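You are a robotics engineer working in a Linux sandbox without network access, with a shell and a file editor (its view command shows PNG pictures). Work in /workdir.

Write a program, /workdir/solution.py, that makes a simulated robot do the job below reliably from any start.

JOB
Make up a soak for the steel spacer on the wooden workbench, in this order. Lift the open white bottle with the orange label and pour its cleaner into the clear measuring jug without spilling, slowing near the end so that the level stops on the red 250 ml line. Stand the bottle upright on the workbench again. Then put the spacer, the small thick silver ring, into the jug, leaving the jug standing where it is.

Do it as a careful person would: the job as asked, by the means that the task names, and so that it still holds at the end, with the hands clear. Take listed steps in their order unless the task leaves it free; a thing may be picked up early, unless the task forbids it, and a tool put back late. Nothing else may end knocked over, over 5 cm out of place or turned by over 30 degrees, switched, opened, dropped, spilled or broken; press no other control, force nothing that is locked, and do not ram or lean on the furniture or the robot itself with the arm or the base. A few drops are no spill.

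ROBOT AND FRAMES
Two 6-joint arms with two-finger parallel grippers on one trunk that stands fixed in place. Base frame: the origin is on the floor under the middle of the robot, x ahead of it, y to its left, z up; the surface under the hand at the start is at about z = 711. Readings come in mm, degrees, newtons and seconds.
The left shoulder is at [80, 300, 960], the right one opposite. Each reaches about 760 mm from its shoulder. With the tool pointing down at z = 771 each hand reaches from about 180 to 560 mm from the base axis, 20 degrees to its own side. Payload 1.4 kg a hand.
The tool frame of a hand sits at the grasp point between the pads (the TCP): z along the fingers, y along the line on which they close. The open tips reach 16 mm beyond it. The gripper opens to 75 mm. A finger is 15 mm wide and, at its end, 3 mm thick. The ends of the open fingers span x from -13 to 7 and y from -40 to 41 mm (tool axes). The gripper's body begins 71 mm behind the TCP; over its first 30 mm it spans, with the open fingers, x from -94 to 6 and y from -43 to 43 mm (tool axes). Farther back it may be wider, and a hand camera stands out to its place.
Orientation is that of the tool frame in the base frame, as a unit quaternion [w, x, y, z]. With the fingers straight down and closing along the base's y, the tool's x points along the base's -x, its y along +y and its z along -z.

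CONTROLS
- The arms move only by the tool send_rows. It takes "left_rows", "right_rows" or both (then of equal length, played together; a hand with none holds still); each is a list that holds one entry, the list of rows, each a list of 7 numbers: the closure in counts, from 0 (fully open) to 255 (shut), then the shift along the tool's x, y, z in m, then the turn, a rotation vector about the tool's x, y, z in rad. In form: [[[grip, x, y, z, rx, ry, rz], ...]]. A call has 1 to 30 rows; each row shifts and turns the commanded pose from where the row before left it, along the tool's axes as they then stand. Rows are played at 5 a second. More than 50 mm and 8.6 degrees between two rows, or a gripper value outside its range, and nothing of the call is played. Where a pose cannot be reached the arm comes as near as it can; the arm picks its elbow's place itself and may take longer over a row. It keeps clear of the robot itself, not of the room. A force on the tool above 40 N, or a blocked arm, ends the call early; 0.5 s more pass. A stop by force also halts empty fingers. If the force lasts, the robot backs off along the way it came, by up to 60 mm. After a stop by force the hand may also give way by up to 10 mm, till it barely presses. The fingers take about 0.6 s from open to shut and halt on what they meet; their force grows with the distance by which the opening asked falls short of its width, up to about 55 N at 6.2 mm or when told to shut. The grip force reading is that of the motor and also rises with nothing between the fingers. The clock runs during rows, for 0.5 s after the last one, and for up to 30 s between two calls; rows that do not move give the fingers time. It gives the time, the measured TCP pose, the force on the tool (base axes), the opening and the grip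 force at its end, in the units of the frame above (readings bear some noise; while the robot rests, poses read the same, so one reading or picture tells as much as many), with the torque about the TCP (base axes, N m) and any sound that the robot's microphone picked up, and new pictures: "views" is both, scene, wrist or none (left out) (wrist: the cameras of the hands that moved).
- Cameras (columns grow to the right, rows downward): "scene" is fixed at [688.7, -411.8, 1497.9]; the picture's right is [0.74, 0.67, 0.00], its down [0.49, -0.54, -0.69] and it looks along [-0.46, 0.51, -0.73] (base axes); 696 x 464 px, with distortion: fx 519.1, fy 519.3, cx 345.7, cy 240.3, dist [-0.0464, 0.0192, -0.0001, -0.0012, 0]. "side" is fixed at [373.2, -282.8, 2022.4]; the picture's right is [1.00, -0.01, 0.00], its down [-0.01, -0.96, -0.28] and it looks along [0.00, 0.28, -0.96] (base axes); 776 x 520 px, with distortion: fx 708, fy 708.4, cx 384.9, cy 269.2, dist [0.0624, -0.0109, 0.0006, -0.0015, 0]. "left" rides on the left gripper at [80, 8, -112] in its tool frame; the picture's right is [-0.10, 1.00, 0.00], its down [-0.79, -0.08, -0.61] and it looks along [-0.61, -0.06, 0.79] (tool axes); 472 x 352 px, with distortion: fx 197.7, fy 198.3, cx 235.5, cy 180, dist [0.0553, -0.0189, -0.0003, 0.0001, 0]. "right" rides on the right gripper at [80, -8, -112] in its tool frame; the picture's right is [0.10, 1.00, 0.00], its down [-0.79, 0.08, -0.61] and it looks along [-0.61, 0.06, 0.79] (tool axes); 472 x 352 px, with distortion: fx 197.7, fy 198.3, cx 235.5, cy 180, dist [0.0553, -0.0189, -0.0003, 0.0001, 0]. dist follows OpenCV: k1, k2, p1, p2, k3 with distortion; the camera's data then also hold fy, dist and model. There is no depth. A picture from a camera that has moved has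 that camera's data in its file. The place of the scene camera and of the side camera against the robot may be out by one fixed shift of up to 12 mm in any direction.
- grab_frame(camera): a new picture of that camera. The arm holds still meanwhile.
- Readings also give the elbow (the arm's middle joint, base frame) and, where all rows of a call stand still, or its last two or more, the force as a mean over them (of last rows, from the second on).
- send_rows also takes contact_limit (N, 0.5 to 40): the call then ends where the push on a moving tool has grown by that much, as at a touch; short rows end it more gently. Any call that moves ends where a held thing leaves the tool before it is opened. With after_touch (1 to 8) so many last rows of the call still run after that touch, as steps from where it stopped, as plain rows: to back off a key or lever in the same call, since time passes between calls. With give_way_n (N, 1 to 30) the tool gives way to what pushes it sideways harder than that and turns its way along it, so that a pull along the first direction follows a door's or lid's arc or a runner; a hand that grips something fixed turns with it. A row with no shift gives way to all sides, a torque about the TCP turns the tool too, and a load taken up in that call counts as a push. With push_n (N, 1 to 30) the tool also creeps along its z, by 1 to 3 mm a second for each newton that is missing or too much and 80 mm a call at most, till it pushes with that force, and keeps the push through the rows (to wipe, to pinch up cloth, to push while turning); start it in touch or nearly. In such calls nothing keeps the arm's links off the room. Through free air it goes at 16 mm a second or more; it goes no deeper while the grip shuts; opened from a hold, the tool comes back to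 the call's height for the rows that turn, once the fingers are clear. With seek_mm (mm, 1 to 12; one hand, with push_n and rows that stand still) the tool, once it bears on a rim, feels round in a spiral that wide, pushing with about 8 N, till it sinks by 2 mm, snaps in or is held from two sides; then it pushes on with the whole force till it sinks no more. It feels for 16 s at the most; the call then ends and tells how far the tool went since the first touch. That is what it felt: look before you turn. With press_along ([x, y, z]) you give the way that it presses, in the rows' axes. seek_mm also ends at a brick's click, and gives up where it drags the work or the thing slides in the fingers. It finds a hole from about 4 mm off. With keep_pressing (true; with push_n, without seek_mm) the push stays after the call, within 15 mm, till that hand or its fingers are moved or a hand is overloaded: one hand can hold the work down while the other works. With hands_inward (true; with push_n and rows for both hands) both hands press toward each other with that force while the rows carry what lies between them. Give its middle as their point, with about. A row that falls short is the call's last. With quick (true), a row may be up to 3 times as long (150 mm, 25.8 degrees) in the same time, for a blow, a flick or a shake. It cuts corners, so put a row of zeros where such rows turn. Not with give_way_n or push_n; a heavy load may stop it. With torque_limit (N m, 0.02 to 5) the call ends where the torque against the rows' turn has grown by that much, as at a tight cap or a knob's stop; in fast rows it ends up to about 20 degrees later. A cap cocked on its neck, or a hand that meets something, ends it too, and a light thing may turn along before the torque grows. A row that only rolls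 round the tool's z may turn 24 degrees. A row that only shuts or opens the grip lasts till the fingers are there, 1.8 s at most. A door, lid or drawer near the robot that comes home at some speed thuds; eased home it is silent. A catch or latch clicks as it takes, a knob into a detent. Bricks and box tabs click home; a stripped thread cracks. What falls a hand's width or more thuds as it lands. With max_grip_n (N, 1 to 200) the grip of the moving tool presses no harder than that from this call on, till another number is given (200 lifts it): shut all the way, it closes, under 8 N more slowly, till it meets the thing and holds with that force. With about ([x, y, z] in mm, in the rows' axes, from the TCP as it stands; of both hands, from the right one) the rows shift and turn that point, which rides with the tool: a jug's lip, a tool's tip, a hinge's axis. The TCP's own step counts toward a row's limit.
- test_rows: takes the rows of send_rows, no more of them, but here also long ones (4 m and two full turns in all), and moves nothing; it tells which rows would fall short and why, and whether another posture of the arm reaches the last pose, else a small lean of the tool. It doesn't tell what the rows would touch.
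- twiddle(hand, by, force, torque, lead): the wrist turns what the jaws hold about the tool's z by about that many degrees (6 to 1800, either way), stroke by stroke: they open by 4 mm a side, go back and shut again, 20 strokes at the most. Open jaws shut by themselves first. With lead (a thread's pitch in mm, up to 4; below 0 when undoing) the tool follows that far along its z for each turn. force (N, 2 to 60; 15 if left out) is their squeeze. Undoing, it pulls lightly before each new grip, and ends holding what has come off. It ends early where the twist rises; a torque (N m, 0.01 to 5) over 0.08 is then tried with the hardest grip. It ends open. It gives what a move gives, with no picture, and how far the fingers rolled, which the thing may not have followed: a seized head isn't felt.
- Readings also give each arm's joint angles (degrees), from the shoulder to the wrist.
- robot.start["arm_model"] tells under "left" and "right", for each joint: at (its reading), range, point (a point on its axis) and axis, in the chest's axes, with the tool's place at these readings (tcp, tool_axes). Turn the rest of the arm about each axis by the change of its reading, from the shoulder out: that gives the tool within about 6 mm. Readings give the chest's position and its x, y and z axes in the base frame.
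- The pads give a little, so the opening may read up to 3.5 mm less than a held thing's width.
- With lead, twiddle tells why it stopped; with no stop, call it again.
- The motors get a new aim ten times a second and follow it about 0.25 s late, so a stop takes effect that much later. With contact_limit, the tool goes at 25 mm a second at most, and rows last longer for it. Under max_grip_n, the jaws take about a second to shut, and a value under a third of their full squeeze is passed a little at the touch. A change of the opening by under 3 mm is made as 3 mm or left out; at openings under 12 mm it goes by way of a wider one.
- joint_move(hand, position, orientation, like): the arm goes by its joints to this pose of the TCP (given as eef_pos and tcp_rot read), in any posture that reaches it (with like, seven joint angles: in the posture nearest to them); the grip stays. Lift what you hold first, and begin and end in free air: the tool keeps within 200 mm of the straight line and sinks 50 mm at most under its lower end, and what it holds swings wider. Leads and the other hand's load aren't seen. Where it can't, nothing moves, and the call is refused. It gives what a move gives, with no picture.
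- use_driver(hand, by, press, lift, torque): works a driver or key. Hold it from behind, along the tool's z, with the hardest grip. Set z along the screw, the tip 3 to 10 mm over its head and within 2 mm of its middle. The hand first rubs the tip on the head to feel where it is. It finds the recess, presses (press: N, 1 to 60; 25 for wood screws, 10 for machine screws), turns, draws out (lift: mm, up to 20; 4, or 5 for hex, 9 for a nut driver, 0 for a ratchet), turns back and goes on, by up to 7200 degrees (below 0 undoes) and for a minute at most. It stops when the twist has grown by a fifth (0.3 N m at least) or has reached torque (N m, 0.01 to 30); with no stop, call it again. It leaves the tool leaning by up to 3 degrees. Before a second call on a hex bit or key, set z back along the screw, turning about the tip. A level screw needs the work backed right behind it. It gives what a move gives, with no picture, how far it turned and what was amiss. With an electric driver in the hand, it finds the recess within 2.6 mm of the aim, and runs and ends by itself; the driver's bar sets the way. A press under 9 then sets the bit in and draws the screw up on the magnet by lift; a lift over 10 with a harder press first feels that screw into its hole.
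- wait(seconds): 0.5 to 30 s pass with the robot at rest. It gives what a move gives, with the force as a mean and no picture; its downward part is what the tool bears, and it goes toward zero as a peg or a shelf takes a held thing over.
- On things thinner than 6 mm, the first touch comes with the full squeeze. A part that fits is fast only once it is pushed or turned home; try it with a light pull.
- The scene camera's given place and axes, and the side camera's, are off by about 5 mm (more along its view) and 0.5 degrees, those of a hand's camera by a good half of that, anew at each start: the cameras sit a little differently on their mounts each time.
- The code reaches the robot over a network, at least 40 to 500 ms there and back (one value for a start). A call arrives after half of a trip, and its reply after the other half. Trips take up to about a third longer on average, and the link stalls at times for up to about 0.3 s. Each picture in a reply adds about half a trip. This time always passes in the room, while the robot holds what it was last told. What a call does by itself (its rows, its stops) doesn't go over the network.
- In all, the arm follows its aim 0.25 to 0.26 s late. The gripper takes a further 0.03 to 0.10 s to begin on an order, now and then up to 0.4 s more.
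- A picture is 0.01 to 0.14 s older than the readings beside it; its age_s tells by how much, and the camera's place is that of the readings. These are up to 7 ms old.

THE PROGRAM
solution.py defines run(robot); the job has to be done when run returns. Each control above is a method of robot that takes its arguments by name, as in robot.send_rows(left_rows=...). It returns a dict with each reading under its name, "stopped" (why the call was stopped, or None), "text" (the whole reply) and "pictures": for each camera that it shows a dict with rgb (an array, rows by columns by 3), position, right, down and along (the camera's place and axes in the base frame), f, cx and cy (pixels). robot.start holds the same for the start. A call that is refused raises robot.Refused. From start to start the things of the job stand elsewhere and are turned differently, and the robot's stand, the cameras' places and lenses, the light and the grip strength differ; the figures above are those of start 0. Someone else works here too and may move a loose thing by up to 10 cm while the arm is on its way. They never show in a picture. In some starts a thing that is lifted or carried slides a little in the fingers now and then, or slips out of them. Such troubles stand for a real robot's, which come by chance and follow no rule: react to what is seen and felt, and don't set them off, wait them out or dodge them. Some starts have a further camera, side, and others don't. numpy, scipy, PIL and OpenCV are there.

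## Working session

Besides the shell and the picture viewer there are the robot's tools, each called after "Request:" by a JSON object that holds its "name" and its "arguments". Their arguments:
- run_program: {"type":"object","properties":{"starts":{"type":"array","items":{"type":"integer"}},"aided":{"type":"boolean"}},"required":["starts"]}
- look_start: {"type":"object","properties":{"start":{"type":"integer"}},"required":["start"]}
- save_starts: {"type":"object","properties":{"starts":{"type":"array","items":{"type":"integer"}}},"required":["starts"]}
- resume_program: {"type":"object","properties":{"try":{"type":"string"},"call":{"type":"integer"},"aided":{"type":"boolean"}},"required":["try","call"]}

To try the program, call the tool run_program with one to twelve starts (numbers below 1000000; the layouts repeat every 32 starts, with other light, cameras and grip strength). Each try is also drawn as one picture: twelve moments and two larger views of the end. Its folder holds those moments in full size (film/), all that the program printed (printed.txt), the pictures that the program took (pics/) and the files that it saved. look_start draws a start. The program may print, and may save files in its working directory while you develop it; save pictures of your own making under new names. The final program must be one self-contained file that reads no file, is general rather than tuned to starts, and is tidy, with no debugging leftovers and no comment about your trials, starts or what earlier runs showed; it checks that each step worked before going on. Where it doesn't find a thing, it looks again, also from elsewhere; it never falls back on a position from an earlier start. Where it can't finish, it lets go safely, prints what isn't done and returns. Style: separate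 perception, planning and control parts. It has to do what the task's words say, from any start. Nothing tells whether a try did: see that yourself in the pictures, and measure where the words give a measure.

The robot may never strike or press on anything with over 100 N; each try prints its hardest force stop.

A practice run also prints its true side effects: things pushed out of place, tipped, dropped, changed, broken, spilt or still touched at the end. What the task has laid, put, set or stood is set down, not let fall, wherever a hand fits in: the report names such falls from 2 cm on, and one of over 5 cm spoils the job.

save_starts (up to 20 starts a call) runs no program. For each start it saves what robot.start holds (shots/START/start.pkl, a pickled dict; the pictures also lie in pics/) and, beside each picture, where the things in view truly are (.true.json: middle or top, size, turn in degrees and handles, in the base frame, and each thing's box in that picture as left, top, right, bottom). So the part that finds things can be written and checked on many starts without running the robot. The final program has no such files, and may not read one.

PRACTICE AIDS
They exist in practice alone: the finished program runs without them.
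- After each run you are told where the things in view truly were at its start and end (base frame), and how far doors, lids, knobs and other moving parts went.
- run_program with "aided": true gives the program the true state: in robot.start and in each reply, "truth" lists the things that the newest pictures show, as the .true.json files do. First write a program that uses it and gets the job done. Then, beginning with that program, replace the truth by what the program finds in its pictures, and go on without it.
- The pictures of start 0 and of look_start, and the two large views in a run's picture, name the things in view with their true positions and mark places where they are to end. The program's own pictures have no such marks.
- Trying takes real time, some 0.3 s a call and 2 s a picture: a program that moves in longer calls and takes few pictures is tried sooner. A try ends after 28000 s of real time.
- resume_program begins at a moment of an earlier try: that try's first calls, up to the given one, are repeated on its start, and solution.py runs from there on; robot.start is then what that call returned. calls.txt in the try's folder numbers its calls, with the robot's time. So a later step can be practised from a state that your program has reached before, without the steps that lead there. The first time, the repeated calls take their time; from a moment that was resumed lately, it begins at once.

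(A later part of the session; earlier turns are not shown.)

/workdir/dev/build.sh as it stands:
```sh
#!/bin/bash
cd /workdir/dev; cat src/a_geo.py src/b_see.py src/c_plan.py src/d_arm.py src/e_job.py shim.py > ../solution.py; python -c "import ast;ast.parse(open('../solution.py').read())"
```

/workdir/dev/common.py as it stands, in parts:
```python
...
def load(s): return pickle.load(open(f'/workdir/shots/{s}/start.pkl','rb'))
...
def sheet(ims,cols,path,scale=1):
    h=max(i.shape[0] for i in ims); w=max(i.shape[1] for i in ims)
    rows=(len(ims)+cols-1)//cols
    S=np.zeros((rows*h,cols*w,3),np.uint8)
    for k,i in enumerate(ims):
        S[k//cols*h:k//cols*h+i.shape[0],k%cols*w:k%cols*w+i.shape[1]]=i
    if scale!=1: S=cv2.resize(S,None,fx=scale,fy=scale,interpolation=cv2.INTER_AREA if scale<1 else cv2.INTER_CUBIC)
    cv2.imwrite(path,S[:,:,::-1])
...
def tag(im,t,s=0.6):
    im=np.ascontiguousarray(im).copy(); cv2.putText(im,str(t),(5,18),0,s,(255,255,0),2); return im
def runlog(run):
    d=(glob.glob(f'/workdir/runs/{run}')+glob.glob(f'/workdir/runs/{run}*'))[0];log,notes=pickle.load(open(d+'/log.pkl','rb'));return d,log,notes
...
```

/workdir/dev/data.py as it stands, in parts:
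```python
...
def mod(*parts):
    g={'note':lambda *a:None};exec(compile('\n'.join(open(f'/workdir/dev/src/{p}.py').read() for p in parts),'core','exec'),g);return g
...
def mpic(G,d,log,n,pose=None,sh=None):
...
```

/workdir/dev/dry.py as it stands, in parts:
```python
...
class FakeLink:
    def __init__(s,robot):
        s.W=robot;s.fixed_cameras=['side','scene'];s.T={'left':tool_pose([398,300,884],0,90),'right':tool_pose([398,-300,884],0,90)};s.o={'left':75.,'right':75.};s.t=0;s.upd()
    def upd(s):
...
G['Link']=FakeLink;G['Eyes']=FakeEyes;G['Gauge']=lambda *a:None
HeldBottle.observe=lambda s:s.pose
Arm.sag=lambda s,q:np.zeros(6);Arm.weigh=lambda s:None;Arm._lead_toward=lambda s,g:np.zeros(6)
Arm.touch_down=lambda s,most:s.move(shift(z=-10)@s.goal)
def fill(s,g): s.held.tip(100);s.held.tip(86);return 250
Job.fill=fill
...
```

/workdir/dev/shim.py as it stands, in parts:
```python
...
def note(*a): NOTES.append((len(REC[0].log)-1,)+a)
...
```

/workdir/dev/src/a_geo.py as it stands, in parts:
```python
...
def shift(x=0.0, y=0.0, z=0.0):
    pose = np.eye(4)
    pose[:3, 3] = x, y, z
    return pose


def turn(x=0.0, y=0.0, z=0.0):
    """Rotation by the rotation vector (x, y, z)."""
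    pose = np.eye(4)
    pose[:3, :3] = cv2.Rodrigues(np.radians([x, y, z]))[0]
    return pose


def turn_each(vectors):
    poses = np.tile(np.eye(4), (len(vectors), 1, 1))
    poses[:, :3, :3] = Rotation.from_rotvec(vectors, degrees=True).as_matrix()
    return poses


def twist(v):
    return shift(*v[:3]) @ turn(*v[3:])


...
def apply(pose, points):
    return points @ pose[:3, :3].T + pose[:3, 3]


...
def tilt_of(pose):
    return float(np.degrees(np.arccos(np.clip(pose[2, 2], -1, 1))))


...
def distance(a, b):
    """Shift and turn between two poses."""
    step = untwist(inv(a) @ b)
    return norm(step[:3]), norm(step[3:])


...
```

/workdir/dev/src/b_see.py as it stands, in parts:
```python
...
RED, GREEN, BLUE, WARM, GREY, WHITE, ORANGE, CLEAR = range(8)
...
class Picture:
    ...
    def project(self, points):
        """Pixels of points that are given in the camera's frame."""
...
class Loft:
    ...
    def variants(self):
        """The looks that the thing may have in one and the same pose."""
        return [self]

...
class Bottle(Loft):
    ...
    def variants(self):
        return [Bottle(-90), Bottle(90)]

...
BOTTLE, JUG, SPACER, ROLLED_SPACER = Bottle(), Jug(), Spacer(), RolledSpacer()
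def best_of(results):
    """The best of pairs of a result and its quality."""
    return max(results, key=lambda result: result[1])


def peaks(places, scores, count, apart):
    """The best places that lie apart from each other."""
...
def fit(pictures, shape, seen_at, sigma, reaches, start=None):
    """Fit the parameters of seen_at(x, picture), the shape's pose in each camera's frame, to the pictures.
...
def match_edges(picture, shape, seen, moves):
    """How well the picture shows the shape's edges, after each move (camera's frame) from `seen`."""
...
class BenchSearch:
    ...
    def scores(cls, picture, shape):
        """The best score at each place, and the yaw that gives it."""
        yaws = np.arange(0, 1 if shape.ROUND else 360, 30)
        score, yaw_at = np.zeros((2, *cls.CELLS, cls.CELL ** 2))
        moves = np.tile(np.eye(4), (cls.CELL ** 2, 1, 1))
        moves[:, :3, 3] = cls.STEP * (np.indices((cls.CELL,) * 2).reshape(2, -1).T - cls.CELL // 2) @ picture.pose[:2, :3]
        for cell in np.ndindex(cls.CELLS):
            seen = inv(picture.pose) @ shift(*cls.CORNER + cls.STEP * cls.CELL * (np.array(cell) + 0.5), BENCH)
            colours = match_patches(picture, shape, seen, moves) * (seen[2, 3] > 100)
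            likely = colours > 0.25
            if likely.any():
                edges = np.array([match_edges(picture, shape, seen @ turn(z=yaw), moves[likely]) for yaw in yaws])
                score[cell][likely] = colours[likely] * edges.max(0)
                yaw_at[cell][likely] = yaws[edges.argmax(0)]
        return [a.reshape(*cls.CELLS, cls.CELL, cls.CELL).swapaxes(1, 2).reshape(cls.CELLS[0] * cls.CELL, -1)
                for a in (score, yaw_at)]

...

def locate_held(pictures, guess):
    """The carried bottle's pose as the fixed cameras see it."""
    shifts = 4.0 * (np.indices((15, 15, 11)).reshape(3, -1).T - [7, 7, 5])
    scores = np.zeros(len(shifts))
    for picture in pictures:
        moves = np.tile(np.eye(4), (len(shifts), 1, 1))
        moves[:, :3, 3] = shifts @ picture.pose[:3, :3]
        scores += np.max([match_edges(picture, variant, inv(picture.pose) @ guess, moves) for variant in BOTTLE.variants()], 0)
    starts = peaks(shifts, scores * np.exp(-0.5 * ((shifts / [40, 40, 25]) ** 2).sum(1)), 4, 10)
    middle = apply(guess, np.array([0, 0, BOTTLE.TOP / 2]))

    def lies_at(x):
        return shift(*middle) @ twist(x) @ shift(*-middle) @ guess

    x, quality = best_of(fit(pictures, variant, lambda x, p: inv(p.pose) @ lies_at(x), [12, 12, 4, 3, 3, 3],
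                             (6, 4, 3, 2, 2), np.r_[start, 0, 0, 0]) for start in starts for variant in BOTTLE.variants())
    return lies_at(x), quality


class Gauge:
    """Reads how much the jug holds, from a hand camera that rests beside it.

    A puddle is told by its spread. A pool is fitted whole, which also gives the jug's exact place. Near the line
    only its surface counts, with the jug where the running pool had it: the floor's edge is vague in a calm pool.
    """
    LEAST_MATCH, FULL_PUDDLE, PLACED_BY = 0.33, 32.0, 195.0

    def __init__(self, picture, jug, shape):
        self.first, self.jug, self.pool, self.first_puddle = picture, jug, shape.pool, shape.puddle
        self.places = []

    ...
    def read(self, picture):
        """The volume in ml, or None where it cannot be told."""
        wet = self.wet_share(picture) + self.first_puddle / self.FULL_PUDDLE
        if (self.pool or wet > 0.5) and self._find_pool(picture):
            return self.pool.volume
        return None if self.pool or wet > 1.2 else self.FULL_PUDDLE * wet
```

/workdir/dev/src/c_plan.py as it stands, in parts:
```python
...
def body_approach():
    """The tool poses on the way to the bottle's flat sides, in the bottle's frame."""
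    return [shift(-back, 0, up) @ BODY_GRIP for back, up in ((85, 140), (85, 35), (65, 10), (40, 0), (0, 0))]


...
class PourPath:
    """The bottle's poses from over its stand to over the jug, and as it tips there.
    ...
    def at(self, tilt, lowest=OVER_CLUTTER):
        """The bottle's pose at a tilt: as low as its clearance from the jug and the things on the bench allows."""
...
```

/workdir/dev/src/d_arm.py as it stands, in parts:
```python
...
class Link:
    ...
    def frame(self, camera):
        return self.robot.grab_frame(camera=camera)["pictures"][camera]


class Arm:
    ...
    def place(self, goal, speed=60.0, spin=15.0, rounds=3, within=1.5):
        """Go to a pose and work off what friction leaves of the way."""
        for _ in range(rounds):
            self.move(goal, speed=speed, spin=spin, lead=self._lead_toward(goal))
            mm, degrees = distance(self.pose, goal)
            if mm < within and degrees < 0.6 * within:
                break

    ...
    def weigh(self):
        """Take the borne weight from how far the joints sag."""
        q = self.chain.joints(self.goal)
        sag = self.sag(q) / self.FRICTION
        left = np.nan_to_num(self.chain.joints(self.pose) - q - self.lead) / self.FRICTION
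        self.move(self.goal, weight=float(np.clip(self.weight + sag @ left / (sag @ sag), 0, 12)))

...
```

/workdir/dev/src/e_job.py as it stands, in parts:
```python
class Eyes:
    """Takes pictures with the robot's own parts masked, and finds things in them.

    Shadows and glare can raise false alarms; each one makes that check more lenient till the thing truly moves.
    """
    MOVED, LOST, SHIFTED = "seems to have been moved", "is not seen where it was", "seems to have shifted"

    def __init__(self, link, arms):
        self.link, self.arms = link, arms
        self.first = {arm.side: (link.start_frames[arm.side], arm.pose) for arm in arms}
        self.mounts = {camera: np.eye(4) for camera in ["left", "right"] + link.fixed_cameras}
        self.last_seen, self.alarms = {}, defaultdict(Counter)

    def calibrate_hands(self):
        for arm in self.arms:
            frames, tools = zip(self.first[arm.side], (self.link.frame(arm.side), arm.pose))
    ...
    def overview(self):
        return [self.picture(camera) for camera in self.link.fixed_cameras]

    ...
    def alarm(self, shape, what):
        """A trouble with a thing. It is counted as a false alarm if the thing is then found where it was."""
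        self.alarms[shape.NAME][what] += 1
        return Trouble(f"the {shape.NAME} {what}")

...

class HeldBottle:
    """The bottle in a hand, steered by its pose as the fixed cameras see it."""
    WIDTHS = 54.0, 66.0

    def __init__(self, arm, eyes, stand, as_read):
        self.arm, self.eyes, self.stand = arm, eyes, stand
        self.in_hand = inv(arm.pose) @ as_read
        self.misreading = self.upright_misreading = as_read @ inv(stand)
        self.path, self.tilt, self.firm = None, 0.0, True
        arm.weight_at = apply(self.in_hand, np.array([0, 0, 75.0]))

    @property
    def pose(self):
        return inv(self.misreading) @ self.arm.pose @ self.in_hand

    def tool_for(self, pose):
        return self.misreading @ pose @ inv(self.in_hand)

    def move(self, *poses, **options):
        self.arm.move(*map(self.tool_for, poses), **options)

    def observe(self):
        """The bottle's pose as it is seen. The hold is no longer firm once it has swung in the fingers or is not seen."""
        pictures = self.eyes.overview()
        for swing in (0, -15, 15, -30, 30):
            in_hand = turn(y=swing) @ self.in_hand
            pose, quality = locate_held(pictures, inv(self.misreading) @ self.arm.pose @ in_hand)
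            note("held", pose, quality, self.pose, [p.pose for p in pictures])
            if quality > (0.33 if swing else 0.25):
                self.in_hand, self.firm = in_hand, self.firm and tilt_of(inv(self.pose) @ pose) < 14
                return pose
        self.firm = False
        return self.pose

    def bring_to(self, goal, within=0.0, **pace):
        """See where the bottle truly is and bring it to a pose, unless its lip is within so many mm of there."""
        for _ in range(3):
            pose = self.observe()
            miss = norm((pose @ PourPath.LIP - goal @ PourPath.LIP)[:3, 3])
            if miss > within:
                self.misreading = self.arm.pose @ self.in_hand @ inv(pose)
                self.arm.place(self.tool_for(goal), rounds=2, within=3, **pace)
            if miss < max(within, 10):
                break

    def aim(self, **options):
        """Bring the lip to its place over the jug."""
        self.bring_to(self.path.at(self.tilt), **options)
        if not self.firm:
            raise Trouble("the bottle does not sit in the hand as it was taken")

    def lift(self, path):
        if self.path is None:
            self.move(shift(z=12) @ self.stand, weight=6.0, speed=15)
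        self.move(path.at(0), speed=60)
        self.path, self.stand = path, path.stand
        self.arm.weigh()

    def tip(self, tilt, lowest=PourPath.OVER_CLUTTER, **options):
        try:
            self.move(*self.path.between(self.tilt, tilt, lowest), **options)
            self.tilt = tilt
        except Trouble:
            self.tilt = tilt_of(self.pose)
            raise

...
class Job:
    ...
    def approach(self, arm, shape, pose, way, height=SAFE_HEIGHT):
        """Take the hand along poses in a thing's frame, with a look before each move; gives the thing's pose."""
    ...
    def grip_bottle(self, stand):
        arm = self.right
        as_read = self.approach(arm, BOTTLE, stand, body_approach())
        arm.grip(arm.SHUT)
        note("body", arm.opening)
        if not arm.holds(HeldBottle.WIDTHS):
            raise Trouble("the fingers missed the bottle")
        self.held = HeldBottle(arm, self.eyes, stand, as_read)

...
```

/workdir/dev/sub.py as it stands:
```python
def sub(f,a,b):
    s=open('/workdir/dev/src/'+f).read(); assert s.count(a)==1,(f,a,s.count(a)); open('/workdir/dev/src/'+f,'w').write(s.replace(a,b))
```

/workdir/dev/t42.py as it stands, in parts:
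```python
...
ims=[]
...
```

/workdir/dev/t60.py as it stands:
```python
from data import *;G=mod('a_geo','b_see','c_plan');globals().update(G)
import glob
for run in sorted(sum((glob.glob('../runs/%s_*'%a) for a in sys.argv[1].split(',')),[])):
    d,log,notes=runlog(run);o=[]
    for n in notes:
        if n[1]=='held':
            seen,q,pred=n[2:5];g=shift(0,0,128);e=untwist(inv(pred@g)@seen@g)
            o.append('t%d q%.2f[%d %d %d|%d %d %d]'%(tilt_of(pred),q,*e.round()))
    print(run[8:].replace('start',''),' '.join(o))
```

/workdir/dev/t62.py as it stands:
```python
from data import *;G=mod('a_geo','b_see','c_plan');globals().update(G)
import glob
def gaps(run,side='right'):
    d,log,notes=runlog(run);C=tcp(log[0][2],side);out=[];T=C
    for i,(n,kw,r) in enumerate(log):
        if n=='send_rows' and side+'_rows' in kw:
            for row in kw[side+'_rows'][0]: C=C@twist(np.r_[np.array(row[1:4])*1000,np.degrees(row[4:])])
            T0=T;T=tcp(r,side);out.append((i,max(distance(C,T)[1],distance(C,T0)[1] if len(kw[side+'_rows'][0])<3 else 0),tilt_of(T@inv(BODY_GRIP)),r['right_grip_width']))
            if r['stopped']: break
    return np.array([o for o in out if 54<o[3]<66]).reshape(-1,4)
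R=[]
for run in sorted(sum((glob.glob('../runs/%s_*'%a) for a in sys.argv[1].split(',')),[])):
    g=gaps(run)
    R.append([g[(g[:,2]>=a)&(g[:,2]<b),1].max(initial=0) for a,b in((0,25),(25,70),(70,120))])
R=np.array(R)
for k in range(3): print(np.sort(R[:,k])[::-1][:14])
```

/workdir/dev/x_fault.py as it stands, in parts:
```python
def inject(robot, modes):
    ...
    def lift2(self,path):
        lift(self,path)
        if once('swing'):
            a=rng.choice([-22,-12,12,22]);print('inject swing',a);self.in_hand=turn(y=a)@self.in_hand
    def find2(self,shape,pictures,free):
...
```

```bash
cd /workdir/dev; python - <<'E'
from sub import sub
s=open('src/b_see.py').read()
a=s.index('def locate_held');b=s.index('class Gauge')
s=s[:a]+'''def locate_held(pictures, guess):
    """The carried bottle's pose as the fixed cameras see it."""
    shifts = 4.0 * (np.indices((11, 11, 13)).reshape(3, -1).T - [5, 5, 7])
    scores = np.zeros(len(shifts))
    for picture in pictures:
        moves, seen = shift_each(shifts @ picture.pose[:3, :3]), inv(picture.pose) @ guess
        scores += np.max([match_edges(picture, variant, seen, moves) for variant in BOTTLE.variants()], 0)
    starts = peaks(shifts, scores * np.exp(-0.5 * (norm(shifts, axis=1) / 30) ** 2), 4, 10)
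    middle = apply(guess, np.array([0, 0, BOTTLE.TOP / 2]))

    def lies_at(x):
        return shift(*middle) @ twist(x) @ shift(*-middle) @ guess

    x, quality = best_of(fit(pictures, variant, lambda x, p: inv(p.pose) @ lies_at(x), [5, 5, 7, 2.2, 2.2, 2.2],
                             (7, 5, 4, 3, 2, 2), np.r_[start, 0, 0, 0]) for start in starts for variant in BOTTLE.variants())
    return lies_at(x), quality


def locate_in_hand(pictures, tool, as_taken):
    """The bottle's pose in the tool frame, even if it has swung between the fingers; None where it is not seen."""
    pose, quality = locate_held(pictures, tool @ as_taken)
    if quality < 0.4:
        swung = best_of(locate_held(pictures, tool @ turn(y=swing) @ as_taken) for swing in (-10, 10, -20, 20, -30, 30))
        if swung[1] > max(quality + 0.12, 0.4):
            pose, quality = swung
    note("held", pose, quality, tool @ as_taken, [p.pose for p in pictures])
    return inv(tool) @ pose if quality > 0.22 else None


'''+s[b:]
open('src/b_see.py','w').write(s)
sub('b_see.py','''        moves = np.tile(np.eye(4), (cls.CELL ** 2, 1, 1))
        moves[:, :3, 3] = cls.STEP * (np.indices((cls.CELL,) * 2).reshape(2, -1).T - cls.CELL // 2) @ picture.pose[:2, :3]
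''','''        moves = shift_each(cls.STEP * (np.indices((cls.CELL,) * 2).reshape(2, -1).T - cls.CELL // 2) @ picture.pose[:2, :3])
''')
sub('a_geo.py','''def turn_each(vectors):''','''def shift_each(vectors):
    poses = np.tile(np.eye(4), (len(vectors), 1, 1))
    poses[:, :3, 3] = vectors
    return poses


def turn_each(vectors):''')
s=open('src/e_job.py').read()
a=s.index('class HeldBottle');b=s.index('    def lift(self')
s=s[:a]+'''class HeldBottle:
    """The bottle in a hand, steered by its pose as the fixed cameras see it.

    Its pose in the tool frame also takes up the errors of the arm's readings, which change with posture and load.
    """
    WIDTHS = 54.0, 66.0

    def __init__(self, arm, eyes, stand):
        self.arm, self.eyes, self.stand = arm, eyes, stand
        self.in_hand = self.as_taken = inv(arm.pose) @ stand
        self.path, self.tilt, self.firm = None, 0.0, True
        arm.weight_at = apply(self.in_hand, np.array([0, 0, 75.0]))

    @property
    def pose(self):
        return self.arm.pose @ self.in_hand

    def move(self, *poses, **options):
        self.arm.move(*(pose @ inv(self.in_hand) for pose in poses), **options)

    def observe(self):
        """The bottle's pose in the tool frame. Where it has swung or is not seen, the hold is no longer firm."""
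        seen = locate_in_hand(self.eyes.overview(), self.arm.pose, self.as_taken)
        if seen is None:
            self.firm = self.firm and self.eyes.alarms[BOTTLE.NAME][Eyes.ASKEW] > 0
            return self.in_hand
        if tilt_of(inv(self.as_taken) @ seen) > 14:
            self.in_hand, self.firm = seen, False
        return seen

    def bring_to(self, goal, within=0.0, **pace):
        """See where the bottle truly is and bring it to a pose, unless its lip is within so many mm of there."""
        for _ in range(3):
            in_hand = self.observe()
            if self.tilt and not self.firm:
                raise self.eyes.alarm(BOTTLE, Eyes.ASKEW)
            miss = distance(self.arm.pose @ in_hand @ PourPath.LIP, goal @ PourPath.LIP)[0]
            if miss > within:
                self.in_hand = in_hand
                self.arm.place(goal @ inv(in_hand), rounds=2, within=3, **pace)
            if miss < max(within, 10):
                break

    def aim(self, **options):
        """Bring the lip to its place over the jug."""
        self.bring_to(self.path.at(self.tilt), **options)

'''+s[b:]
open('src/e_job.py','w').write(s)
sub('e_job.py','''        self.misreading = self.upright_misreading
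''','''        if self.firm:
            self.in_hand = self.as_taken
''')
sub('e_job.py','''    MOVED, LOST, SHIFTED = "seems to have been moved", "is not seen where it was", "seems to have shifted"
''','''    MOVED, LOST, SHIFTED = "seems to have been moved", "is not seen where it was", "seems to have shifted"
    ASKEW = "does not seem to sit in the hand as it was taken"
''')
sub('e_job.py','''        as_read = self.approach(arm, BOTTLE, stand, body_approach())
        arm.grip''','''        self.approach(arm, BOTTLE, stand, body_approach())
        arm.grip''')
sub('e_job.py','HeldBottle(arm, self.eyes, stand, as_read)','HeldBottle(arm, self.eyes, stand)')
E
grep -n "misreading\|tool_for" src/*.py x_fault.py dry.py; sed -n '/def lift/,/^class Job/p' src/e_job.py
```

```text
    def lift(self, path):
        if self.path is None:
            self.move(shift(z=12) @ self.stand, weight=6.0, speed=15)
        self.move(path.at(0), speed=60)
        self.path, self.stand = path, path.stand
        self.arm.weigh()

    def tip(self, tilt, lowest=PourPath.OVER_CLUTTER, **options):
        try:
            self.move(*self.path.between(self.tilt, tilt, lowest), **options)
            self.tilt = tilt
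        except Trouble:
            self.tilt = tilt_of(self.pose)
            raise

    def right_itself(self, lowest):
        """Go back along the path until the bottle hangs upright over its stand."""
        if self.tilt > PourPath.AIM_TILT:
            self.tip(max(self.tilt - 14, PourPath.AIM_TILT), lowest, spin=25)
        self.tip(0.0, lowest, speed=70, spin=15)
        if self.firm:
            self.in_hand = self.as_taken

    def put_down(self):
        if self.path:
            self.right_itself(PourPath.OVER_CLUTTER)
            self.arm.weigh()
            self.bring_to(shift(z=40) @ self.stand)
            self.move(shift(z=10) @ self.stand, speed=30)
            self.arm.touch_down(60)
        self.arm.withdraw()


class Job:
```

```bash
cd /workdir/dev; python - <<'E'
from sub import sub
sub('e_job.py','''        if self.path is None:
            self.move(shift(z=12) @ self.stand, weight=6.0, speed=15)
        self.move(path.at(0), speed=60)
        self.path, self.stand = path, path.stand
        self.arm.weigh()
''','''        standing, self.path = self.path is None, path
        if standing:
            self.move(shift(z=12) @ self.stand, weight=6.0, speed=15)
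        self.stand = path.stand
        self.move(path.at(0), speed=60)
        self.arm.weigh()
''')
E
sed -i 's/self.in_hand=turn(y=a)@self.in_hand/self.in_hand=self.as_taken=turn(y=a)@self.in_hand/' x_fault.py
python - <<'E'
s=open('/workdir/dev/dry.py').read()
s=s.replace("s.W=robot;s.fixed_cameras=['side','scene'];","s.W=robot;s.fixed_cameras=[];s.start_frames={};")
s=s.replace("HeldBottle.observe=lambda s:s.pose","HeldBottle.observe=lambda s:s.in_hand")
s=s.replace("s.held.tip(100);s.held.tip(86)","s.held.tip(97);s.held.tip(83)")
open('/workdir/dev/dry.py','w').write(s)
E
(OMP_NUM_THREADS=1 timeout 500 python dry.py 0 32 > /tmp/d1.txt 2>&1 & OMP_NUM_THREADS=1 timeout 500 python dry.py 32 80 > /tmp/d2.txt 2>&1; wait); cat /tmp/d1.txt /tmp/d2.txt | cut -c1-220; bash build.sh
```

```text
(no output)
```

Request:
{"name": "run_program", "arguments": {"starts": [105,121,122,123,124,125,126,127]}}

```text
start 105: the program ran to its end; ended at 255 s after 220 calls; force stops 0; side effects: none; picture: runs/029_start105/film.png
truly, at the start (base frame, mm): bath cleaner bottle middle [337.0, -278.0, 835.0], turned -116.0 degrees; measuring jug middle [460.0, 33.0, 783.0], turned -21.0 degrees; wooden workbench top [660.0, -137.0, 711.0], turned -90.0 degrees; thick steel spacer middle [403.0, 172.0, 720.0], turned 21.0 degrees; lid middle [500.0, -430.0, 723.0], turned -90.0 degrees; red bar bush middle [610.0, -310.0, 733.0], turned -90.0 degrees; red bar bush middle [620.0, -400.0, 733.0], turned -90.0 degrees; red test probe middle [600.0, 453.0, 722.0], turned 90.0 degrees; two-core probe lead middle [668.0, 293.0, 714.0]; short end link nut middle [665.0, -160.0, 759.0], turned 90.0 degrees; long end link middle [600.0, -106.0, 742.0], turned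 -90.0 degrees; short end link middle [665.0, -84.0, 742.0], turned 90.0 degrees; long end link nut middle [600.0, -5.0, 759.0], turned -90.0 degrees; test supply power key middle [755.0, 374.0, 738.0], slid to -0.0 (shut 0.0, open 2.0); grease tub lid middle [730.0, -480.0, 760.0], turned -90.0 degrees; grease tub middle [730.0, -480.0, 736.0], turned -90.0 degrees
truly, at the end (base frame, mm): bath cleaner bottle middle [344.0, -287.0, 835.0], turned -139.0 degrees; measuring jug middle [460.0, 33.0, 783.0], turned -21.0 degrees; wooden workbench top [660.0, -137.0, 711.0], turned -90.0 degrees; thick steel spacer middle [436.0, 45.0, 724.0], turned 57.0 degrees; lid middle [500.0, -430.0, 723.0], turned -90.0 degrees; vice jaw middle [310.0, -720.0, 781.0], slid to 0.0 (shut 0.0, open 80.0); vice screw bar middle [235.0, -720.0, 757.0], turned to 0.0 degrees (shut 0.0, open 200.0); red test probe middle [600.0, 453.0, 722.0], turned 90.0 degrees; red bar bush middle [620.0, -400.0, 733.0], turned -90.0 degrees; red bar bush middle [610.0, -310.0, 733.0], turned -90.0 degrees
truly, parts that move: test supply power key slides from 0 (shut) to 2 (open) mm: -0 at the start, -0 to -0 on the way, -0 at the end; vice jaw slides from 0 (shut) to 80 (open) mm: 0 at the start, 0 to 0 on the way, 0 at the end; vice screw bar turns from 0 (shut) to 200 (open) degrees: 0 at the start, 0 to 0 on the way, 0 at the end; parts scale tare button slides from 0 (shut) to 2 (open) mm: -0 at the start, -0 to -0 on the way, -0 at the end; parts bath run key slides from 0 (shut) to 2 (open) mm: -0 at the start, -0 to -0 on the way, -0 at the end
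The jug holds 247 ml.

start 121: the program ran to its end; ended at 312 s after 239 calls; force stops 0; side effects: none; picture: runs/029_start121/film.png
truly, at the start (base frame, mm): bath cleaner bottle middle [376.0, -216.0, 835.0], turned 2.0 degrees; measuring jug middle [410.0, -58.0, 783.0], turned 23.0 degrees; wooden workbench top [660.0, -87.0, 711.0], turned -90.0 degrees; thick steel spacer middle [343.0, 273.0, 720.0], turned 169.0 degrees; lid middle [500.0, -380.0, 723.0], turned -90.0 degrees; red bar bush middle [610.0, -260.0, 733.0], turned -90.0 degrees; red bar bush middle [620.0, -350.0, 733.0], turned -90.0 degrees; two-core probe lead middle [668.0, 343.0, 714.0]; red test probe middle [600.0, 503.0, 722.0], turned 90.0 degrees; short end link nut middle [665.0, -110.0, 759.0], turned 90.0 degrees; long end link nut middle [600.0, 45.0, 759.0], turned -90.0 degrees; long end link middle [600.0, -56.0, 742.0], turned -90.0 degrees; grease tub lid middle [730.0, -430.0, 760.0], turned -90.0 degrees; grease tub middle [730.0, -430.0, 736.0], turned -90.0 degrees; vice jaw middle [310.0, -670.0, 781.0], slid to 0.0 (shut 0.0, open 80.0); short end link middle [665.0, -34.0, 742.0], turned 90.0 degrees
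truly, at the end (base frame, mm): bath cleaner bottle middle [384.0, -216.0, 835.0], turned 59.0 degrees; measuring jug middle [410.0, -58.0, 783.0], turned 23.0 degrees; wooden workbench top [660.0, -87.0, 711.0], turned -90.0 degrees; thick steel spacer middle [384.0, -71.0, 724.0], turned 121.0 degrees; lid middle [500.0, -380.0, 723.0], turned -90.0 degrees; vice jaw middle [310.0, -670.0, 781.0], slid to 0.0 (shut 0.0, open 80.0); vice screw bar middle [235.0, -670.0, 757.0], turned to 0.0 degrees (shut 0.0, open 200.0); red bar bush middle [620.0, -350.0, 733.0], turned -90.0 degrees; red test probe middle [600.0, 503.0, 722.0], turned 90.0 degrees; red bar bush middle [610.0, -260.0, 733.0], turned -90.0 degrees
truly, parts that move: vice jaw slides from 0 (shut) to 80 (open) mm: 0 at the start, 0 to 0 on the way, 0 at the end; vice screw bar turns from 0 (shut) to 200 (open) degrees: 0 at the start, 0 to 0 on the way, 0 at the end; parts scale tare button slides from 0 (shut) to 2 (open) mm: -0 at the start, -0 to -0 on the way, -0 at the end; parts bath run key slides from 0 (shut) to 2 (open) mm: -0 at the start, -0 to -0 on the way, -0 at the end; test supply power key slides from 0 (shut) to 2 (open) mm: -0 at the start, -0 to -0 on the way, -0 at the end
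The jug holds 257 ml.

start 122: the program ran to its end; ended at 243 s after 242 calls; force stops 0; side effects: none; picture: runs/029_start122/film.png
truly, at the start (base frame, mm): bath cleaner bottle middle [377.0, -252.0, 835.0], turned 51.0 degrees; measuring jug middle [433.0, -42.0, 783.0], turned -111.0 degrees; wooden workbench top [660.0, -137.0, 711.0], turned -90.0 degrees; thick steel spacer middle [468.0, 196.0, 720.0], turned -156.0 degrees; red bar bush middle [610.0, -310.0, 733.0], turned -90.0 degrees; lid middle [500.0, -430.0, 723.0], turned -90.0 degrees; red bar bush middle [620.0, -400.0, 733.0], turned -90.0 degrees; short end link nut middle [665.0, -160.0, 759.0], turned 90.0 degrees; long end link middle [600.0, -106.0, 742.0], turned -90.0 degrees; red test probe middle [600.0, 453.0, 722.0], turned 90.0 degrees; short end link middle [665.0, -84.0, 742.0], turned 90.0 degrees; grease tub lid middle [730.0, -480.0, 760.0], turned -90.0 degrees; two-core probe lead middle [668.0, 293.0, 714.0]; grease tub middle [730.0, -480.0, 736.0], turned -90.0 degrees; parts bath run key middle [789.0, -228.0, 741.0], slid to -0.0 (shut 0.0, open 2.0); long end link nut middle [600.0, -5.0, 759.0], turned -90.0 degrees
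truly, at the end (base frame, mm): bath cleaner bottle middle [388.0, -252.0, 835.0], turned 50.0 degrees; measuring jug middle [433.0, -42.0, 783.0], turned -111.0 degrees; wooden workbench top [660.0, -137.0, 711.0], turned -90.0 degrees; thick steel spacer middle [442.0, -27.0, 724.0], turned 179.0 degrees; lid middle [500.0, -430.0, 723.0], turned -90.0 degrees; vice jaw middle [310.0, -720.0, 781.0], slid to 0.0 (shut 0.0, open 80.0); vice screw bar middle [235.0, -720.0, 757.0], turned to 0.0 degrees (shut 0.0, open 200.0); red test probe middle [600.0, 453.0, 722.0], turned 90.0 degrees; red bar bush middle [620.0, -400.0, 733.0], turned -90.0 degrees; red bar bush middle [610.0, -310.0, 733.0], turned -90.0 degrees
truly, parts that move: parts bath run key slides from 0 (shut) to 2 (open) mm: -0 at the start, -0 to -0 on the way, -0 at the end; vice jaw slides from 0 (shut) to 80 (open) mm: 0 at the start, 0 to 0 on the way, 0 at the end; test supply power key slides from 0 (shut) to 2 (open) mm: -0 at the start, -0 to -0 on the way, -0 at the end; vice screw bar turns from 0 (shut) to 200 (open) degrees: 0 at the start, 0 to 0 on the way, 0 at the end; parts scale tare button slides from 0 (shut) to 2 (open) mm: -0 at the start, -0 to -0 on the way, -0 at the end
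The jug holds 250 ml.
Starting the step again: a move ended early (stopped in row 5 (left hand): the held thing left the tool; the commanded pose is now the measured one).

start 123: the program ran to its end; ended at 257 s after 248 calls; force stops 0; side effects: none; picture: runs/029_start123/film.png
truly, at the start (base frame, mm): bath cleaner bottle middle [444.0, -280.0, 835.0], turned -43.0 degrees; measuring jug middle [467.0, 17.0, 783.0], turned -85.0 degrees; wooden workbench top [660.0, -137.0, 711.0], turned -90.0 degrees; thick steel spacer middle [392.0, 230.0, 720.0], turned 22.0 degrees; lid middle [500.0, -430.0, 723.0], turned -90.0 degrees; red test probe middle [600.0, 453.0, 722.0], turned 90.0 degrees; two-core probe lead middle [668.0, 293.0, 714.0]; red bar bush middle [610.0, -310.0, 733.0], turned -90.0 degrees; red bar bush middle [620.0, -400.0, 733.0], turned -90.0 degrees; long end link nut middle [600.0, -5.0, 759.0], turned -90.0 degrees; test supply power key middle [755.0, 374.0, 738.0], slid to -0.0 (shut 0.0, open 2.0); long end link middle [600.0, -106.0, 742.0], turned -90.0 degrees; short end link nut middle [665.0, -160.0, 759.0], turned 90.0 degrees; vice jaw middle [310.0, -720.0, 781.0], slid to 0.0 (shut 0.0, open 80.0); vice screw bar middle [235.0, -720.0, 757.0], turned to 0.0 degrees (shut 0.0, open 200.0); short end link middle [665.0, -84.0, 742.0], turned 90.0 degrees
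truly, at the end (base frame, mm): bath cleaner bottle middle [449.0, -278.0, 835.0], turned -129.0 degrees; measuring jug middle [467.0, 17.0, 783.0], turned -85.0 degrees; wooden workbench top [660.0, -137.0, 711.0], turned -90.0 degrees; thick steel spacer middle [473.0, 31.0, 724.0], turned -4.0 degrees; lid middle [500.0, -430.0, 723.0], turned -90.0 degrees; vice jaw middle [310.0, -720.0, 781.0], slid to 0.0 (shut 0.0, open 80.0); vice screw bar middle [235.0, -720.0, 757.0], turned to 0.0 degrees (shut 0.0, open 200.0); red test probe middle [600.0, 453.0, 722.0], turned 90.0 degrees; red bar bush middle [620.0, -400.0, 733.0], turned -90.0 degrees; red bar bush middle [610.0, -310.0, 733.0], turned -90.0 degrees
truly, parts that move: test supply power key slides from 0 (shut) to 2 (open) mm: -0 at the start, -0 to -0 on the way, -0 at the end; vice jaw slides from 0 (shut) to 80 (open) mm: 0 at the start, 0 to 0 on the way, 0 at the end; vice screw bar turns from 0 (shut) to 200 (open) degrees: 0 at the start, 0 to 0 on the way, 0 at the end; parts bath run key slides from 0 (shut) to 2 (open) mm: -0 at the start, -0 to -0 on the way, -0 at the end; parts scale tare button slides from 0 (shut) to 2 (open) mm: -0 at the start, -0 to -0 on the way, -0 at the end
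Starting the step again: the jug seems to have been moved.
Starting the step again: the jug seems to have been moved.
The jug holds 251 ml.

start 124: the program ran to its end; ended at 200 s after 214 calls; force stops 0; side effects: none; picture: runs/029_start124/film.png
truly, at the start (base frame, mm): bath cleaner bottle middle [432.0, -226.0, 835.0], turned -138.0 degrees; measuring jug middle [470.0, 47.0, 783.0], turned -88.0 degrees; wooden workbench top [660.0, -87.0, 711.0], turned -90.0 degrees; thick steel spacer middle [513.0, 257.0, 720.0], turned 60.0 degrees; lid middle [500.0, -380.0, 723.0], turned -90.0 degrees; two-core probe lead middle [668.0, 343.0, 714.0]; red test probe middle [600.0, 503.0, 722.0], turned 90.0 degrees; red bar bush middle [610.0, -260.0, 733.0], turned -90.0 degrees; long end link nut middle [600.0, 45.0, 759.0], turned -90.0 degrees; red bar bush middle [620.0, -350.0, 733.0], turned -90.0 degrees; vice jaw middle [310.0, -670.0, 781.0], slid to 0.0 (shut 0.0, open 80.0); vice screw bar middle [235.0, -670.0, 757.0], turned to 0.0 degrees (shut 0.0, open 200.0); test supply power key middle [755.0, 424.0, 738.0], slid to -0.0 (shut 0.0, open 2.0); long end link middle [600.0, -56.0, 742.0], turned -90.0 degrees; short end link nut middle [665.0, -110.0, 759.0], turned 90.0 degrees; parts scale tare button middle [764.0, 115.0, 730.0], slid to -0.0 (shut 0.0, open 2.0)
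truly, at the end (base frame, mm): bath cleaner bottle middle [442.0, -220.0, 835.0], turned -136.0 degrees; measuring jug middle [470.0, 47.0, 783.0], turned -88.0 degrees; wooden workbench top [660.0, -87.0, 711.0], turned -90.0 degrees; thick steel spacer middle [472.0, 63.0, 724.0], turned 34.0 degrees; vice jaw middle [310.0, -670.0, 781.0], slid to 0.0 (shut 0.0, open 80.0); lid middle [500.0, -380.0, 723.0], turned -90.0 degrees; vice screw bar middle [235.0, -670.0, 757.0], turned to 0.0 degrees (shut 0.0, open 200.0); red test probe middle [600.0, 503.0, 722.0], turned 90.0 degrees; red bar bush middle [620.0, -350.0, 733.0], turned -90.0 degrees; red bar bush middle [610.0, -260.0, 733.0], turned -90.0 degrees
truly, parts that move: vice jaw slides from 0 (shut) to 80 (open) mm: 0 at the start, 0 to 0 on the way, 0 at the end; vice screw bar turns from 0 (shut) to 200 (open) degrees: 0 at the start, 0 to 0 on the way, 0 at the end; test supply power key slides from 0 (shut) to 2 (open) mm: -0 at the start, -0 to -0 on the way, -0 at the end; parts scale tare button slides from 0 (shut) to 2 (open) mm: -0 at the start, -0 to -0 on the way, -0 at the end; parts bath run key slides from 0 (shut) to 2 (open) mm: -0 at the start, -0 to -0 on the way, -0 at the end
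The jug holds 247 ml.

start 125: the program ran to its end; ended at 299 s after 225 calls; force stops 0; side effects: none; picture: runs/029_start125/film.png
truly, at the start (base frame, mm): bath cleaner bottle middle [384.0, -252.0, 835.0], turned -58.0 degrees; measuring jug middle [451.0, -29.0, 783.0], turned -26.0 degrees; wooden workbench top [660.0, -137.0, 711.0], turned -90.0 degrees; thick steel spacer middle [494.0, 248.0, 720.0], turned -90.0 degrees; red bar bush middle [610.0, -310.0, 733.0], turned -90.0 degrees; lid middle [500.0, -430.0, 723.0], turned -90.0 degrees; red bar bush middle [620.0, -400.0, 733.0], turned -90.0 degrees; short end link nut middle [665.0, -160.0, 759.0], turned 90.0 degrees; long end link middle [600.0, -106.0, 742.0], turned -90.0 degrees; red test probe middle [600.0, 453.0, 722.0], turned 90.0 degrees; short end link middle [665.0, -84.0, 742.0], turned 90.0 degrees; grease tub lid middle [730.0, -480.0, 760.0], turned -90.0 degrees; two-core probe lead middle [668.0, 293.0, 714.0]; grease tub middle [730.0, -480.0, 736.0], turned -90.0 degrees; parts bath run key middle [789.0, -228.0, 741.0], slid to -0.0 (shut 0.0, open 2.0); long end link nut middle [600.0, -5.0, 759.0], turned -90.0 degrees
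truly, at the end (base frame, mm): bath cleaner bottle middle [389.0, -252.0, 835.0], turned -114.0 degrees; measuring jug middle [451.0, -29.0, 783.0], turned -26.0 degrees; wooden workbench top [660.0, -137.0, 711.0], turned -90.0 degrees; thick steel spacer middle [440.0, -16.0, 724.0], turned -123.0 degrees; lid middle [500.0, -430.0, 723.0], turned -90.0 degrees; vice jaw middle [310.0, -720.0, 781.0], slid to 0.0 (shut 0.0, open 80.0); vice screw bar middle [235.0, -720.0, 757.0], turned to 0.0 degrees (shut 0.0, open 200.0); red test probe middle [600.0, 453.0, 722.0], turned 90.0 degrees; red bar bush middle [620.0, -400.0, 733.0], turned -90.0 degrees; red bar bush middle [610.0, -310.0, 733.0], turned -90.0 degrees
truly, parts that move: parts bath run key slides from 0 (shut) to 2 (open) mm: -0 at the start, -0 to -0 on the way, -0 at the end; vice jaw slides from 0 (shut) to 80 (open) mm: 0 at the start, 0 to 0 on the way, 0 at the end; test supply power key slides from 0 (shut) to 2 (open) mm: -0 at the start, -0 to -0 on the way, -0 at the end; vice screw bar turns from 0 (shut) to 200 (open) degrees: 0 at the start, 0 to 0 on the way, 0 at the end; parts scale tare button slides from 0 (shut) to 2 (open) mm: -0 at the start, -0 to -0 on the way, -0 at the end
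The jug holds 255 ml.

start 126: the program ran to its end; ended at 242 s after 237 calls; force stops 0; side effects: none; picture: runs/029_start126/film.png
truly, at the start (base frame, mm): bath cleaner bottle middle [400.0, -147.0, 835.0], turned -148.0 degrees; measuring jug middle [495.0, 42.0, 783.0], turned 97.0 degrees; wooden workbench top [710.0, -87.0, 711.0], turned -90.0 degrees; thick steel spacer middle [530.0, 188.0, 720.0], turned 83.0 degrees; lid middle [550.0, -380.0, 723.0], turned -90.0 degrees; red bar bush middle [660.0, -260.0, 733.0], turned -90.0 degrees; red bar bush middle [670.0, -350.0, 733.0], turned -90.0 degrees; red test probe middle [650.0, 503.0, 722.0], turned 90.0 degrees; two-core probe lead middle [718.0, 343.0, 714.0]; long end link nut middle [650.0, 45.0, 759.0], turned -90.0 degrees; vice jaw middle [360.0, -670.0, 781.0], slid to 0.0 (shut 0.0, open 80.0); short end link nut middle [715.0, -110.0, 759.0], turned 90.0 degrees; long end link middle [650.0, -56.0, 742.0], turned -90.0 degrees; vice screw bar middle [285.0, -670.0, 757.0], turned to 0.0 degrees (shut 0.0, open 200.0); grease tub lid middle [780.0, -430.0, 760.0], turned -90.0 degrees; grease tub middle [780.0, -430.0, 736.0], turned -90.0 degrees
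truly, at the end (base frame, mm): bath cleaner bottle middle [411.0, -145.0, 835.0], turned -112.0 degrees; measuring jug middle [495.0, 42.0, 783.0], turned 97.0 degrees; wooden workbench top [710.0, -87.0, 711.0], turned -90.0 degrees; thick steel spacer middle [485.0, 34.0, 724.0], turned 144.0 degrees; vice jaw middle [360.0, -670.0, 781.0], slid to 0.0 (shut 0.0, open 80.0); vice screw bar middle [285.0, -670.0, 757.0], turned to 0.0 degrees (shut 0.0, open 200.0); lid middle [550.0, -380.0, 723.0], turned -90.0 degrees
truly, parts that move: vice jaw slides from 0 (shut) to 80 (open) mm: 0 at the start, 0 to 0 on the way, 0 at the end; vice screw bar turns from 0 (shut) to 200 (open) degrees: 0 at the start, 0 to 0 on the way, 0 at the end; parts bath run key slides from 0 (shut) to 2 (open) mm: -0 at the start, -0 to -0 on the way, -0 at the end; parts scale tare button slides from 0 (shut) to 2 (open) mm: -0 at the start, -0 to -0 on the way, -0 at the end; test supply power key slides from 0 (shut) to 2 (open) mm: -0 at the start, -0 to -0 on the way, -0 at the end
The jug holds 247 ml.

start 127: the program ran to its end; ended at 241 s after 234 calls; force stops 0; side effects: none; picture: runs/029_start127/film.png
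truly, at the start (base frame, mm): bath cleaner bottle middle [464.0, -206.0, 835.0], turned -39.0 degrees; measuring jug middle [507.0, 56.0, 783.0], turned -179.0 degrees; wooden workbench top [710.0, -137.0, 711.0], turned -90.0 degrees; thick steel spacer middle [535.0, 270.0, 720.0], turned -95.0 degrees; lid middle [550.0, -430.0, 723.0], turned -90.0 degrees; red bar bush middle [660.0, -310.0, 733.0], turned -90.0 degrees; red bar bush middle [670.0, -400.0, 733.0], turned -90.0 degrees; red test probe middle [650.0, 453.0, 722.0], turned 90.0 degrees; long end link middle [650.0, -106.0, 742.0], turned -90.0 degrees; two-core probe lead middle [718.0, 293.0, 714.0]; short end link nut middle [715.0, -160.0, 759.0], turned 90.0 degrees; long end link nut middle [650.0, -5.0, 759.0], turned -90.0 degrees; short end link middle [715.0, -84.0, 742.0], turned 90.0 degrees; grease tub lid middle [780.0, -480.0, 760.0], turned -90.0 degrees; test supply power key middle [805.0, 374.0, 738.0], slid to -0.0 (shut 0.0, open 2.0); grease tub middle [780.0, -480.0, 736.0], turned -90.0 degrees
truly, at the end (base frame, mm): bath cleaner bottle middle [475.0, -204.0, 835.0], turned -128.0 degrees; measuring jug middle [507.0, 56.0, 783.0], turned -179.0 degrees; wooden workbench top [710.0, -137.0, 711.0], turned -90.0 degrees; thick steel spacer middle [516.0, 58.0, 724.0], turned -119.0 degrees; lid middle [550.0, -430.0, 723.0], turned -90.0 degrees; vice screw bar middle [285.0, -720.0, 757.0], turned to 0.0 degrees (shut 0.0, open 200.0)
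truly, parts that move: test supply power key slides from 0 (shut) to 2 (open) mm: -0 at the start, -0 to -0 on the way, -0 at the end; vice screw bar turns from 0 (shut) to 200 (open) degrees: 0 at the start, 0 to 0 on the way, 0 at the end; parts bath run key slides from 0 (shut) to 2 (open) mm: -0 at the start, -0 to -0 on the way, -0 at the end; parts scale tare button slides from 0 (shut) to 2 (open) mm: -0 at the start, -0 to -0 on the way, -0 at the end; vice jaw slides from 0 (shut) to 80 (open) mm: 0 at the start, 0 to 0 on the way, 0 at the end
The jug holds 253 ml.
```

```bash
cd /workdir/dev; OMP_NUM_THREADS=1 python t60.py 029; OMP_NUM_THREADS=1 python t62.py 029; cat st.py | head -30; OMP_NUM_THREADS=1 python st.py 029 | cut -c1-230; cat t41.py
```

```text
029_105 t41 q0.41[-2 -7 7|-3 0 3] t60 q0.45[1 -11 -7|-5 0 6] t58 q0.42[12 -2 -15|-3 -1 2] t4 q0.51[2 -3 -3|0 2 -2] t2 q0.55[4 -2 0|0 1 -2]
029_121 t41 q0.57[2 1 -5|-3 1 4] t38 q0.61[2 2 -6|-4 1 3] t56 q0.52[5 2 -1|-6 0 4] t76 q0.51[9 1 4|-7 -1 6] t4 q0.61[2 1 -1|1 0 1] t1 q0.58[1 -1 2|0 -1 0]
029_122 t41 q0.50[8 3 -7|2 2 -1] t42 q0.51[9 3 -6|2 2 -1] t62 q0.49[6 2 -1|2 1 0] t81 q0.51[5 -1 7|4 2 0] t83 q0.47[4 0 9|3 1 0] t3 q0.45[3 0 0|2 1 1] t1 q0.45[2 0 4|2 3 -1]
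029_123 t41 q0.56[0 0 0|1 1 1] t61 q0.55[0 0 1|1 1 4] t81 q0.55[1 -1 0|1 -1 5] t0 q0.51[0 -2 -7|0 -1 1] t0 q0.52[-1 -2 -9|0 0 1]
029_124 t41 q0.61[3 1 -1|1 1 -1] t61 q0.56[4 1 1|1 1 1] t81 q0.55[4 1 3|1 1 2] t0 q0.47[0 -3 -2|0 0 -1] t0 q0.48[0 -5 -2|-1 0 -1]
029_125 t41 q0.48[-1 1 1|0 1 1] t60 q0.53[0 -1 3|0 1 3] t79 q0.53[1 -2 6|0 1 5] t1 q0.50[3 -1 -1|0 1 0] t1 q0.59[3 0 -1|0 1 -1]
029_126 t41 q0.60[4 -3 -1|1 1 -1] t61 q0.53[5 -1 -1|1 0 0] t82 q0.50[7 -2 -3|2 1 0] t0 q0.38[5 0 -2|0 2 -2] t2 q0.49[5 -1 1|0 2 -1]
029_127 t41 q0.53[6 5 -2|-2 3 1] t38 q0.52[6 7 -3|-2 4 1] t57 q0.57[8 6 -1|-3 3 2] t77 q0.55[10 5 3|-4 2 3] t3 q0.50[4 2 -1|-1 1 0] t1 q0.50[3 1 2|0 2 0]
[8.3 8.3 8.  7.7 7.5 7.1 6.9 6.6]
[11.1 11.1  9.4  9.2  8.7  7.9  7.8  7.3]
[8.8 8.6 8.5 8.  8.  7.9 7.3 7.1]
from data import *;G=mod('a_geo','b_see','c_plan');globals().update(G)
for d in sorted(glob.glob('/workdir/runs/%s_*'%sys.argv[1]),key=lambda d:int(d.split('start')[-1])):
    d,log,notes=runlog(d.split('/')[-1]+'/..'*0) if 0 else (d,*pickle.load(open(d+'/log.pkl','rb')))
    K=lambda k:[n for n in notes if n[1]==k];q=lambda s,f=None:min([n[5] for n in K('look') if n[2]==s and (f is None or bool(n[7])==f)]+[9])
    b=sorted(max(n[3:]) for n in K('bared'))
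    print(d.split('_')[-1],'cams',len([k for k in log[0][2] if 0])+(2 if glob.glob(d+'/pics/000_side.png') else 1),'q b%.2f j%.2f jF%.2f s%.2f'%(q('bottle'),q('jug',False),q('jug',True),q('spacer')),'held%.2f'%min([n[3] for n in K('held')]+[9]),'g%.2f'%np.median([n[5] for n in K('gauge')]+[0]),'bared',['%.2f'%x for x in b[-2:]],'drift %.0f/%.2f'%(max([n[2] for n in K('drift')]+[0]),min([n[3] for n in K('drift')]+[1])),'unsure',[(n[2],n[5]) for n in K('find') if n[5]],'ring',['%.2f'%max(n[2:]) for n in K('ring')],'turns',len(K('neck')),'t%.0f'%max([tilt_of(n[4]) for n in K('look')]))
start105 cams 2 q b0.41 j0.27 jF0.39 s0.60 held0.41 g0.52 bared ['0.00', '0.00'] drift 0/0.97 unsure [] ring ['0.65'] turns 1 t8
start121 cams 2 q b0.43 j0.28 jF0.19 s0.40 held0.51 g0.60 bared ['0.00', '0.00'] drift 2/0.86 unsure [] ring ['0.54'] turns 1 t6
start122 cams 2 q b0.48 j0.24 jF0.26 s0.41 held0.45 g0.55 bared ['0.00', '0.00'] drift 3/0.97 unsure [] ring ['0.02', '0.45'] turns 0 t6
start123 cams 2 q b0.44 j0.35 jF0.24 s0.41 held0.51 g0.47 bared ['0.48', '0.48'] drift 2/0.98 unsure [] ring ['0.42'] turns 1 t6
start124 cams 2 q b0.48 j0.30 jF0.35 s0.56 held0.47 g0.55 bared ['0.00', '0.00'] drift 3/0.98 unsure [] ring ['0.41'] turns 0 t6
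start125 cams 2 q b0.41 j0.35 jF0.36 s0.42 held0.48 g0.56 bared ['0.00', '0.00'] drift 4/0.96 unsure [] ring ['0.43'] turns 1 t3
start126 cams 2 q b0.43 j0.34 jF0.34 s0.65 held0.38 g0.52 bared ['0.00', '0.00'] drift 2/0.98 unsure [] ring ['0.41'] turns 1 t3
start127 cams 2 q b0.41 j0.31 jF0.33 s0.40 held0.50 g0.49 bared ['0.00', '0.04'] drift 4/0.95 unsure [] ring ['0.40'] turns 1 t3
from data import *;G=mod('a_geo','b_see','c_plan');globals().update(G)
ims=[]
for d in sorted(glob.glob('/workdir/runs/%s_*'%sys.argv[1])):
    log,notes=pickle.load(open(d+'/log.pkl','rb'))
    v=[n for n in notes if n[1]=='volume']
    if not v: continue
    g=[n for n in notes if n[1]=='gauge' and n[0]<=v[-1][0]][-1]
    p=getpic(d,g[0]);P=Picture(p,False);seen=turn(*g[3][:3])@g[2]@shift(*g[3][3:6])
    c=P.project(apply(seen,np.array([0,0,30.])))
    im=cv2.resize(cv2.getRectSubPix(p['rgb'],(110,90),tuple(map(float,c))),None,fx=3.4,fy=3.4,interpolation=cv2.INTER_CUBIC)[::-1,::-1]
    im=(255*(im/255.)**0.6).astype(np.uint8)
    ims.append(tag(im,'%s %.0f'%(d.split('start')[-1],v[-1][2])))
sheet(ims,4,'/workdir/v/a.png')
```

```bash
cd /workdir/dev; cat > t70.py <<'E'
from data import *;G=mod('a_geo','b_see','c_plan');globals().update(G)
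d,log,notes=runlog(sys.argv[1]);ims=[];last={}
for n in notes:
    if n[1]=='find': last[n[2]]=n
    if n[1]=='bared' and max(n[3:])>0.07:
        print(n);f=last[n[2]];k=int(np.argmax(n[3:]));nc=len(n)-3
        j=max(i for i in range(f[0]+1) if log[i][0]=='grab_frame' and log[i][1]['camera']=='scene')
        for call in(j-nc+1+k,n[0]-nc+1+k):
            p=mpic(G,d,log,call);c=p.project(apply(inv(p.pose)@f[3],np.array([0,0,20.])));im=p.rgb.copy();im[p.maps[...,CLEAR]==0]//=2
            ims.append(tag(cv2.resize(cv2.getRectSubPix(im,(150,150),tuple(map(float,c))),None,fx=2,fy=2),call))
sheet(ims,4,'../v/b.png')
E
OMP_NUM_THREADS=1 python t70.py 029_start123; OMP_NUM_THREADS=1 python t41.py 029; OMP_NUM_THREADS=1 python t42.py 029
```

```text
(58, 'bared', 'jug', 0.0, 0.48058902275769744)
(64, 'bared', 'jug', 0.0, 0.4791946308724832)
(70, 'bared', 'jug', 0.0, 0.47315436241610737)
029_start122 gauge 250 red 36.3 water 36.2 -> 249 ml score 12 col 220
029_start127 gauge 253 red 36.4 water 36.7 -> 252 ml score 11 col 111
```

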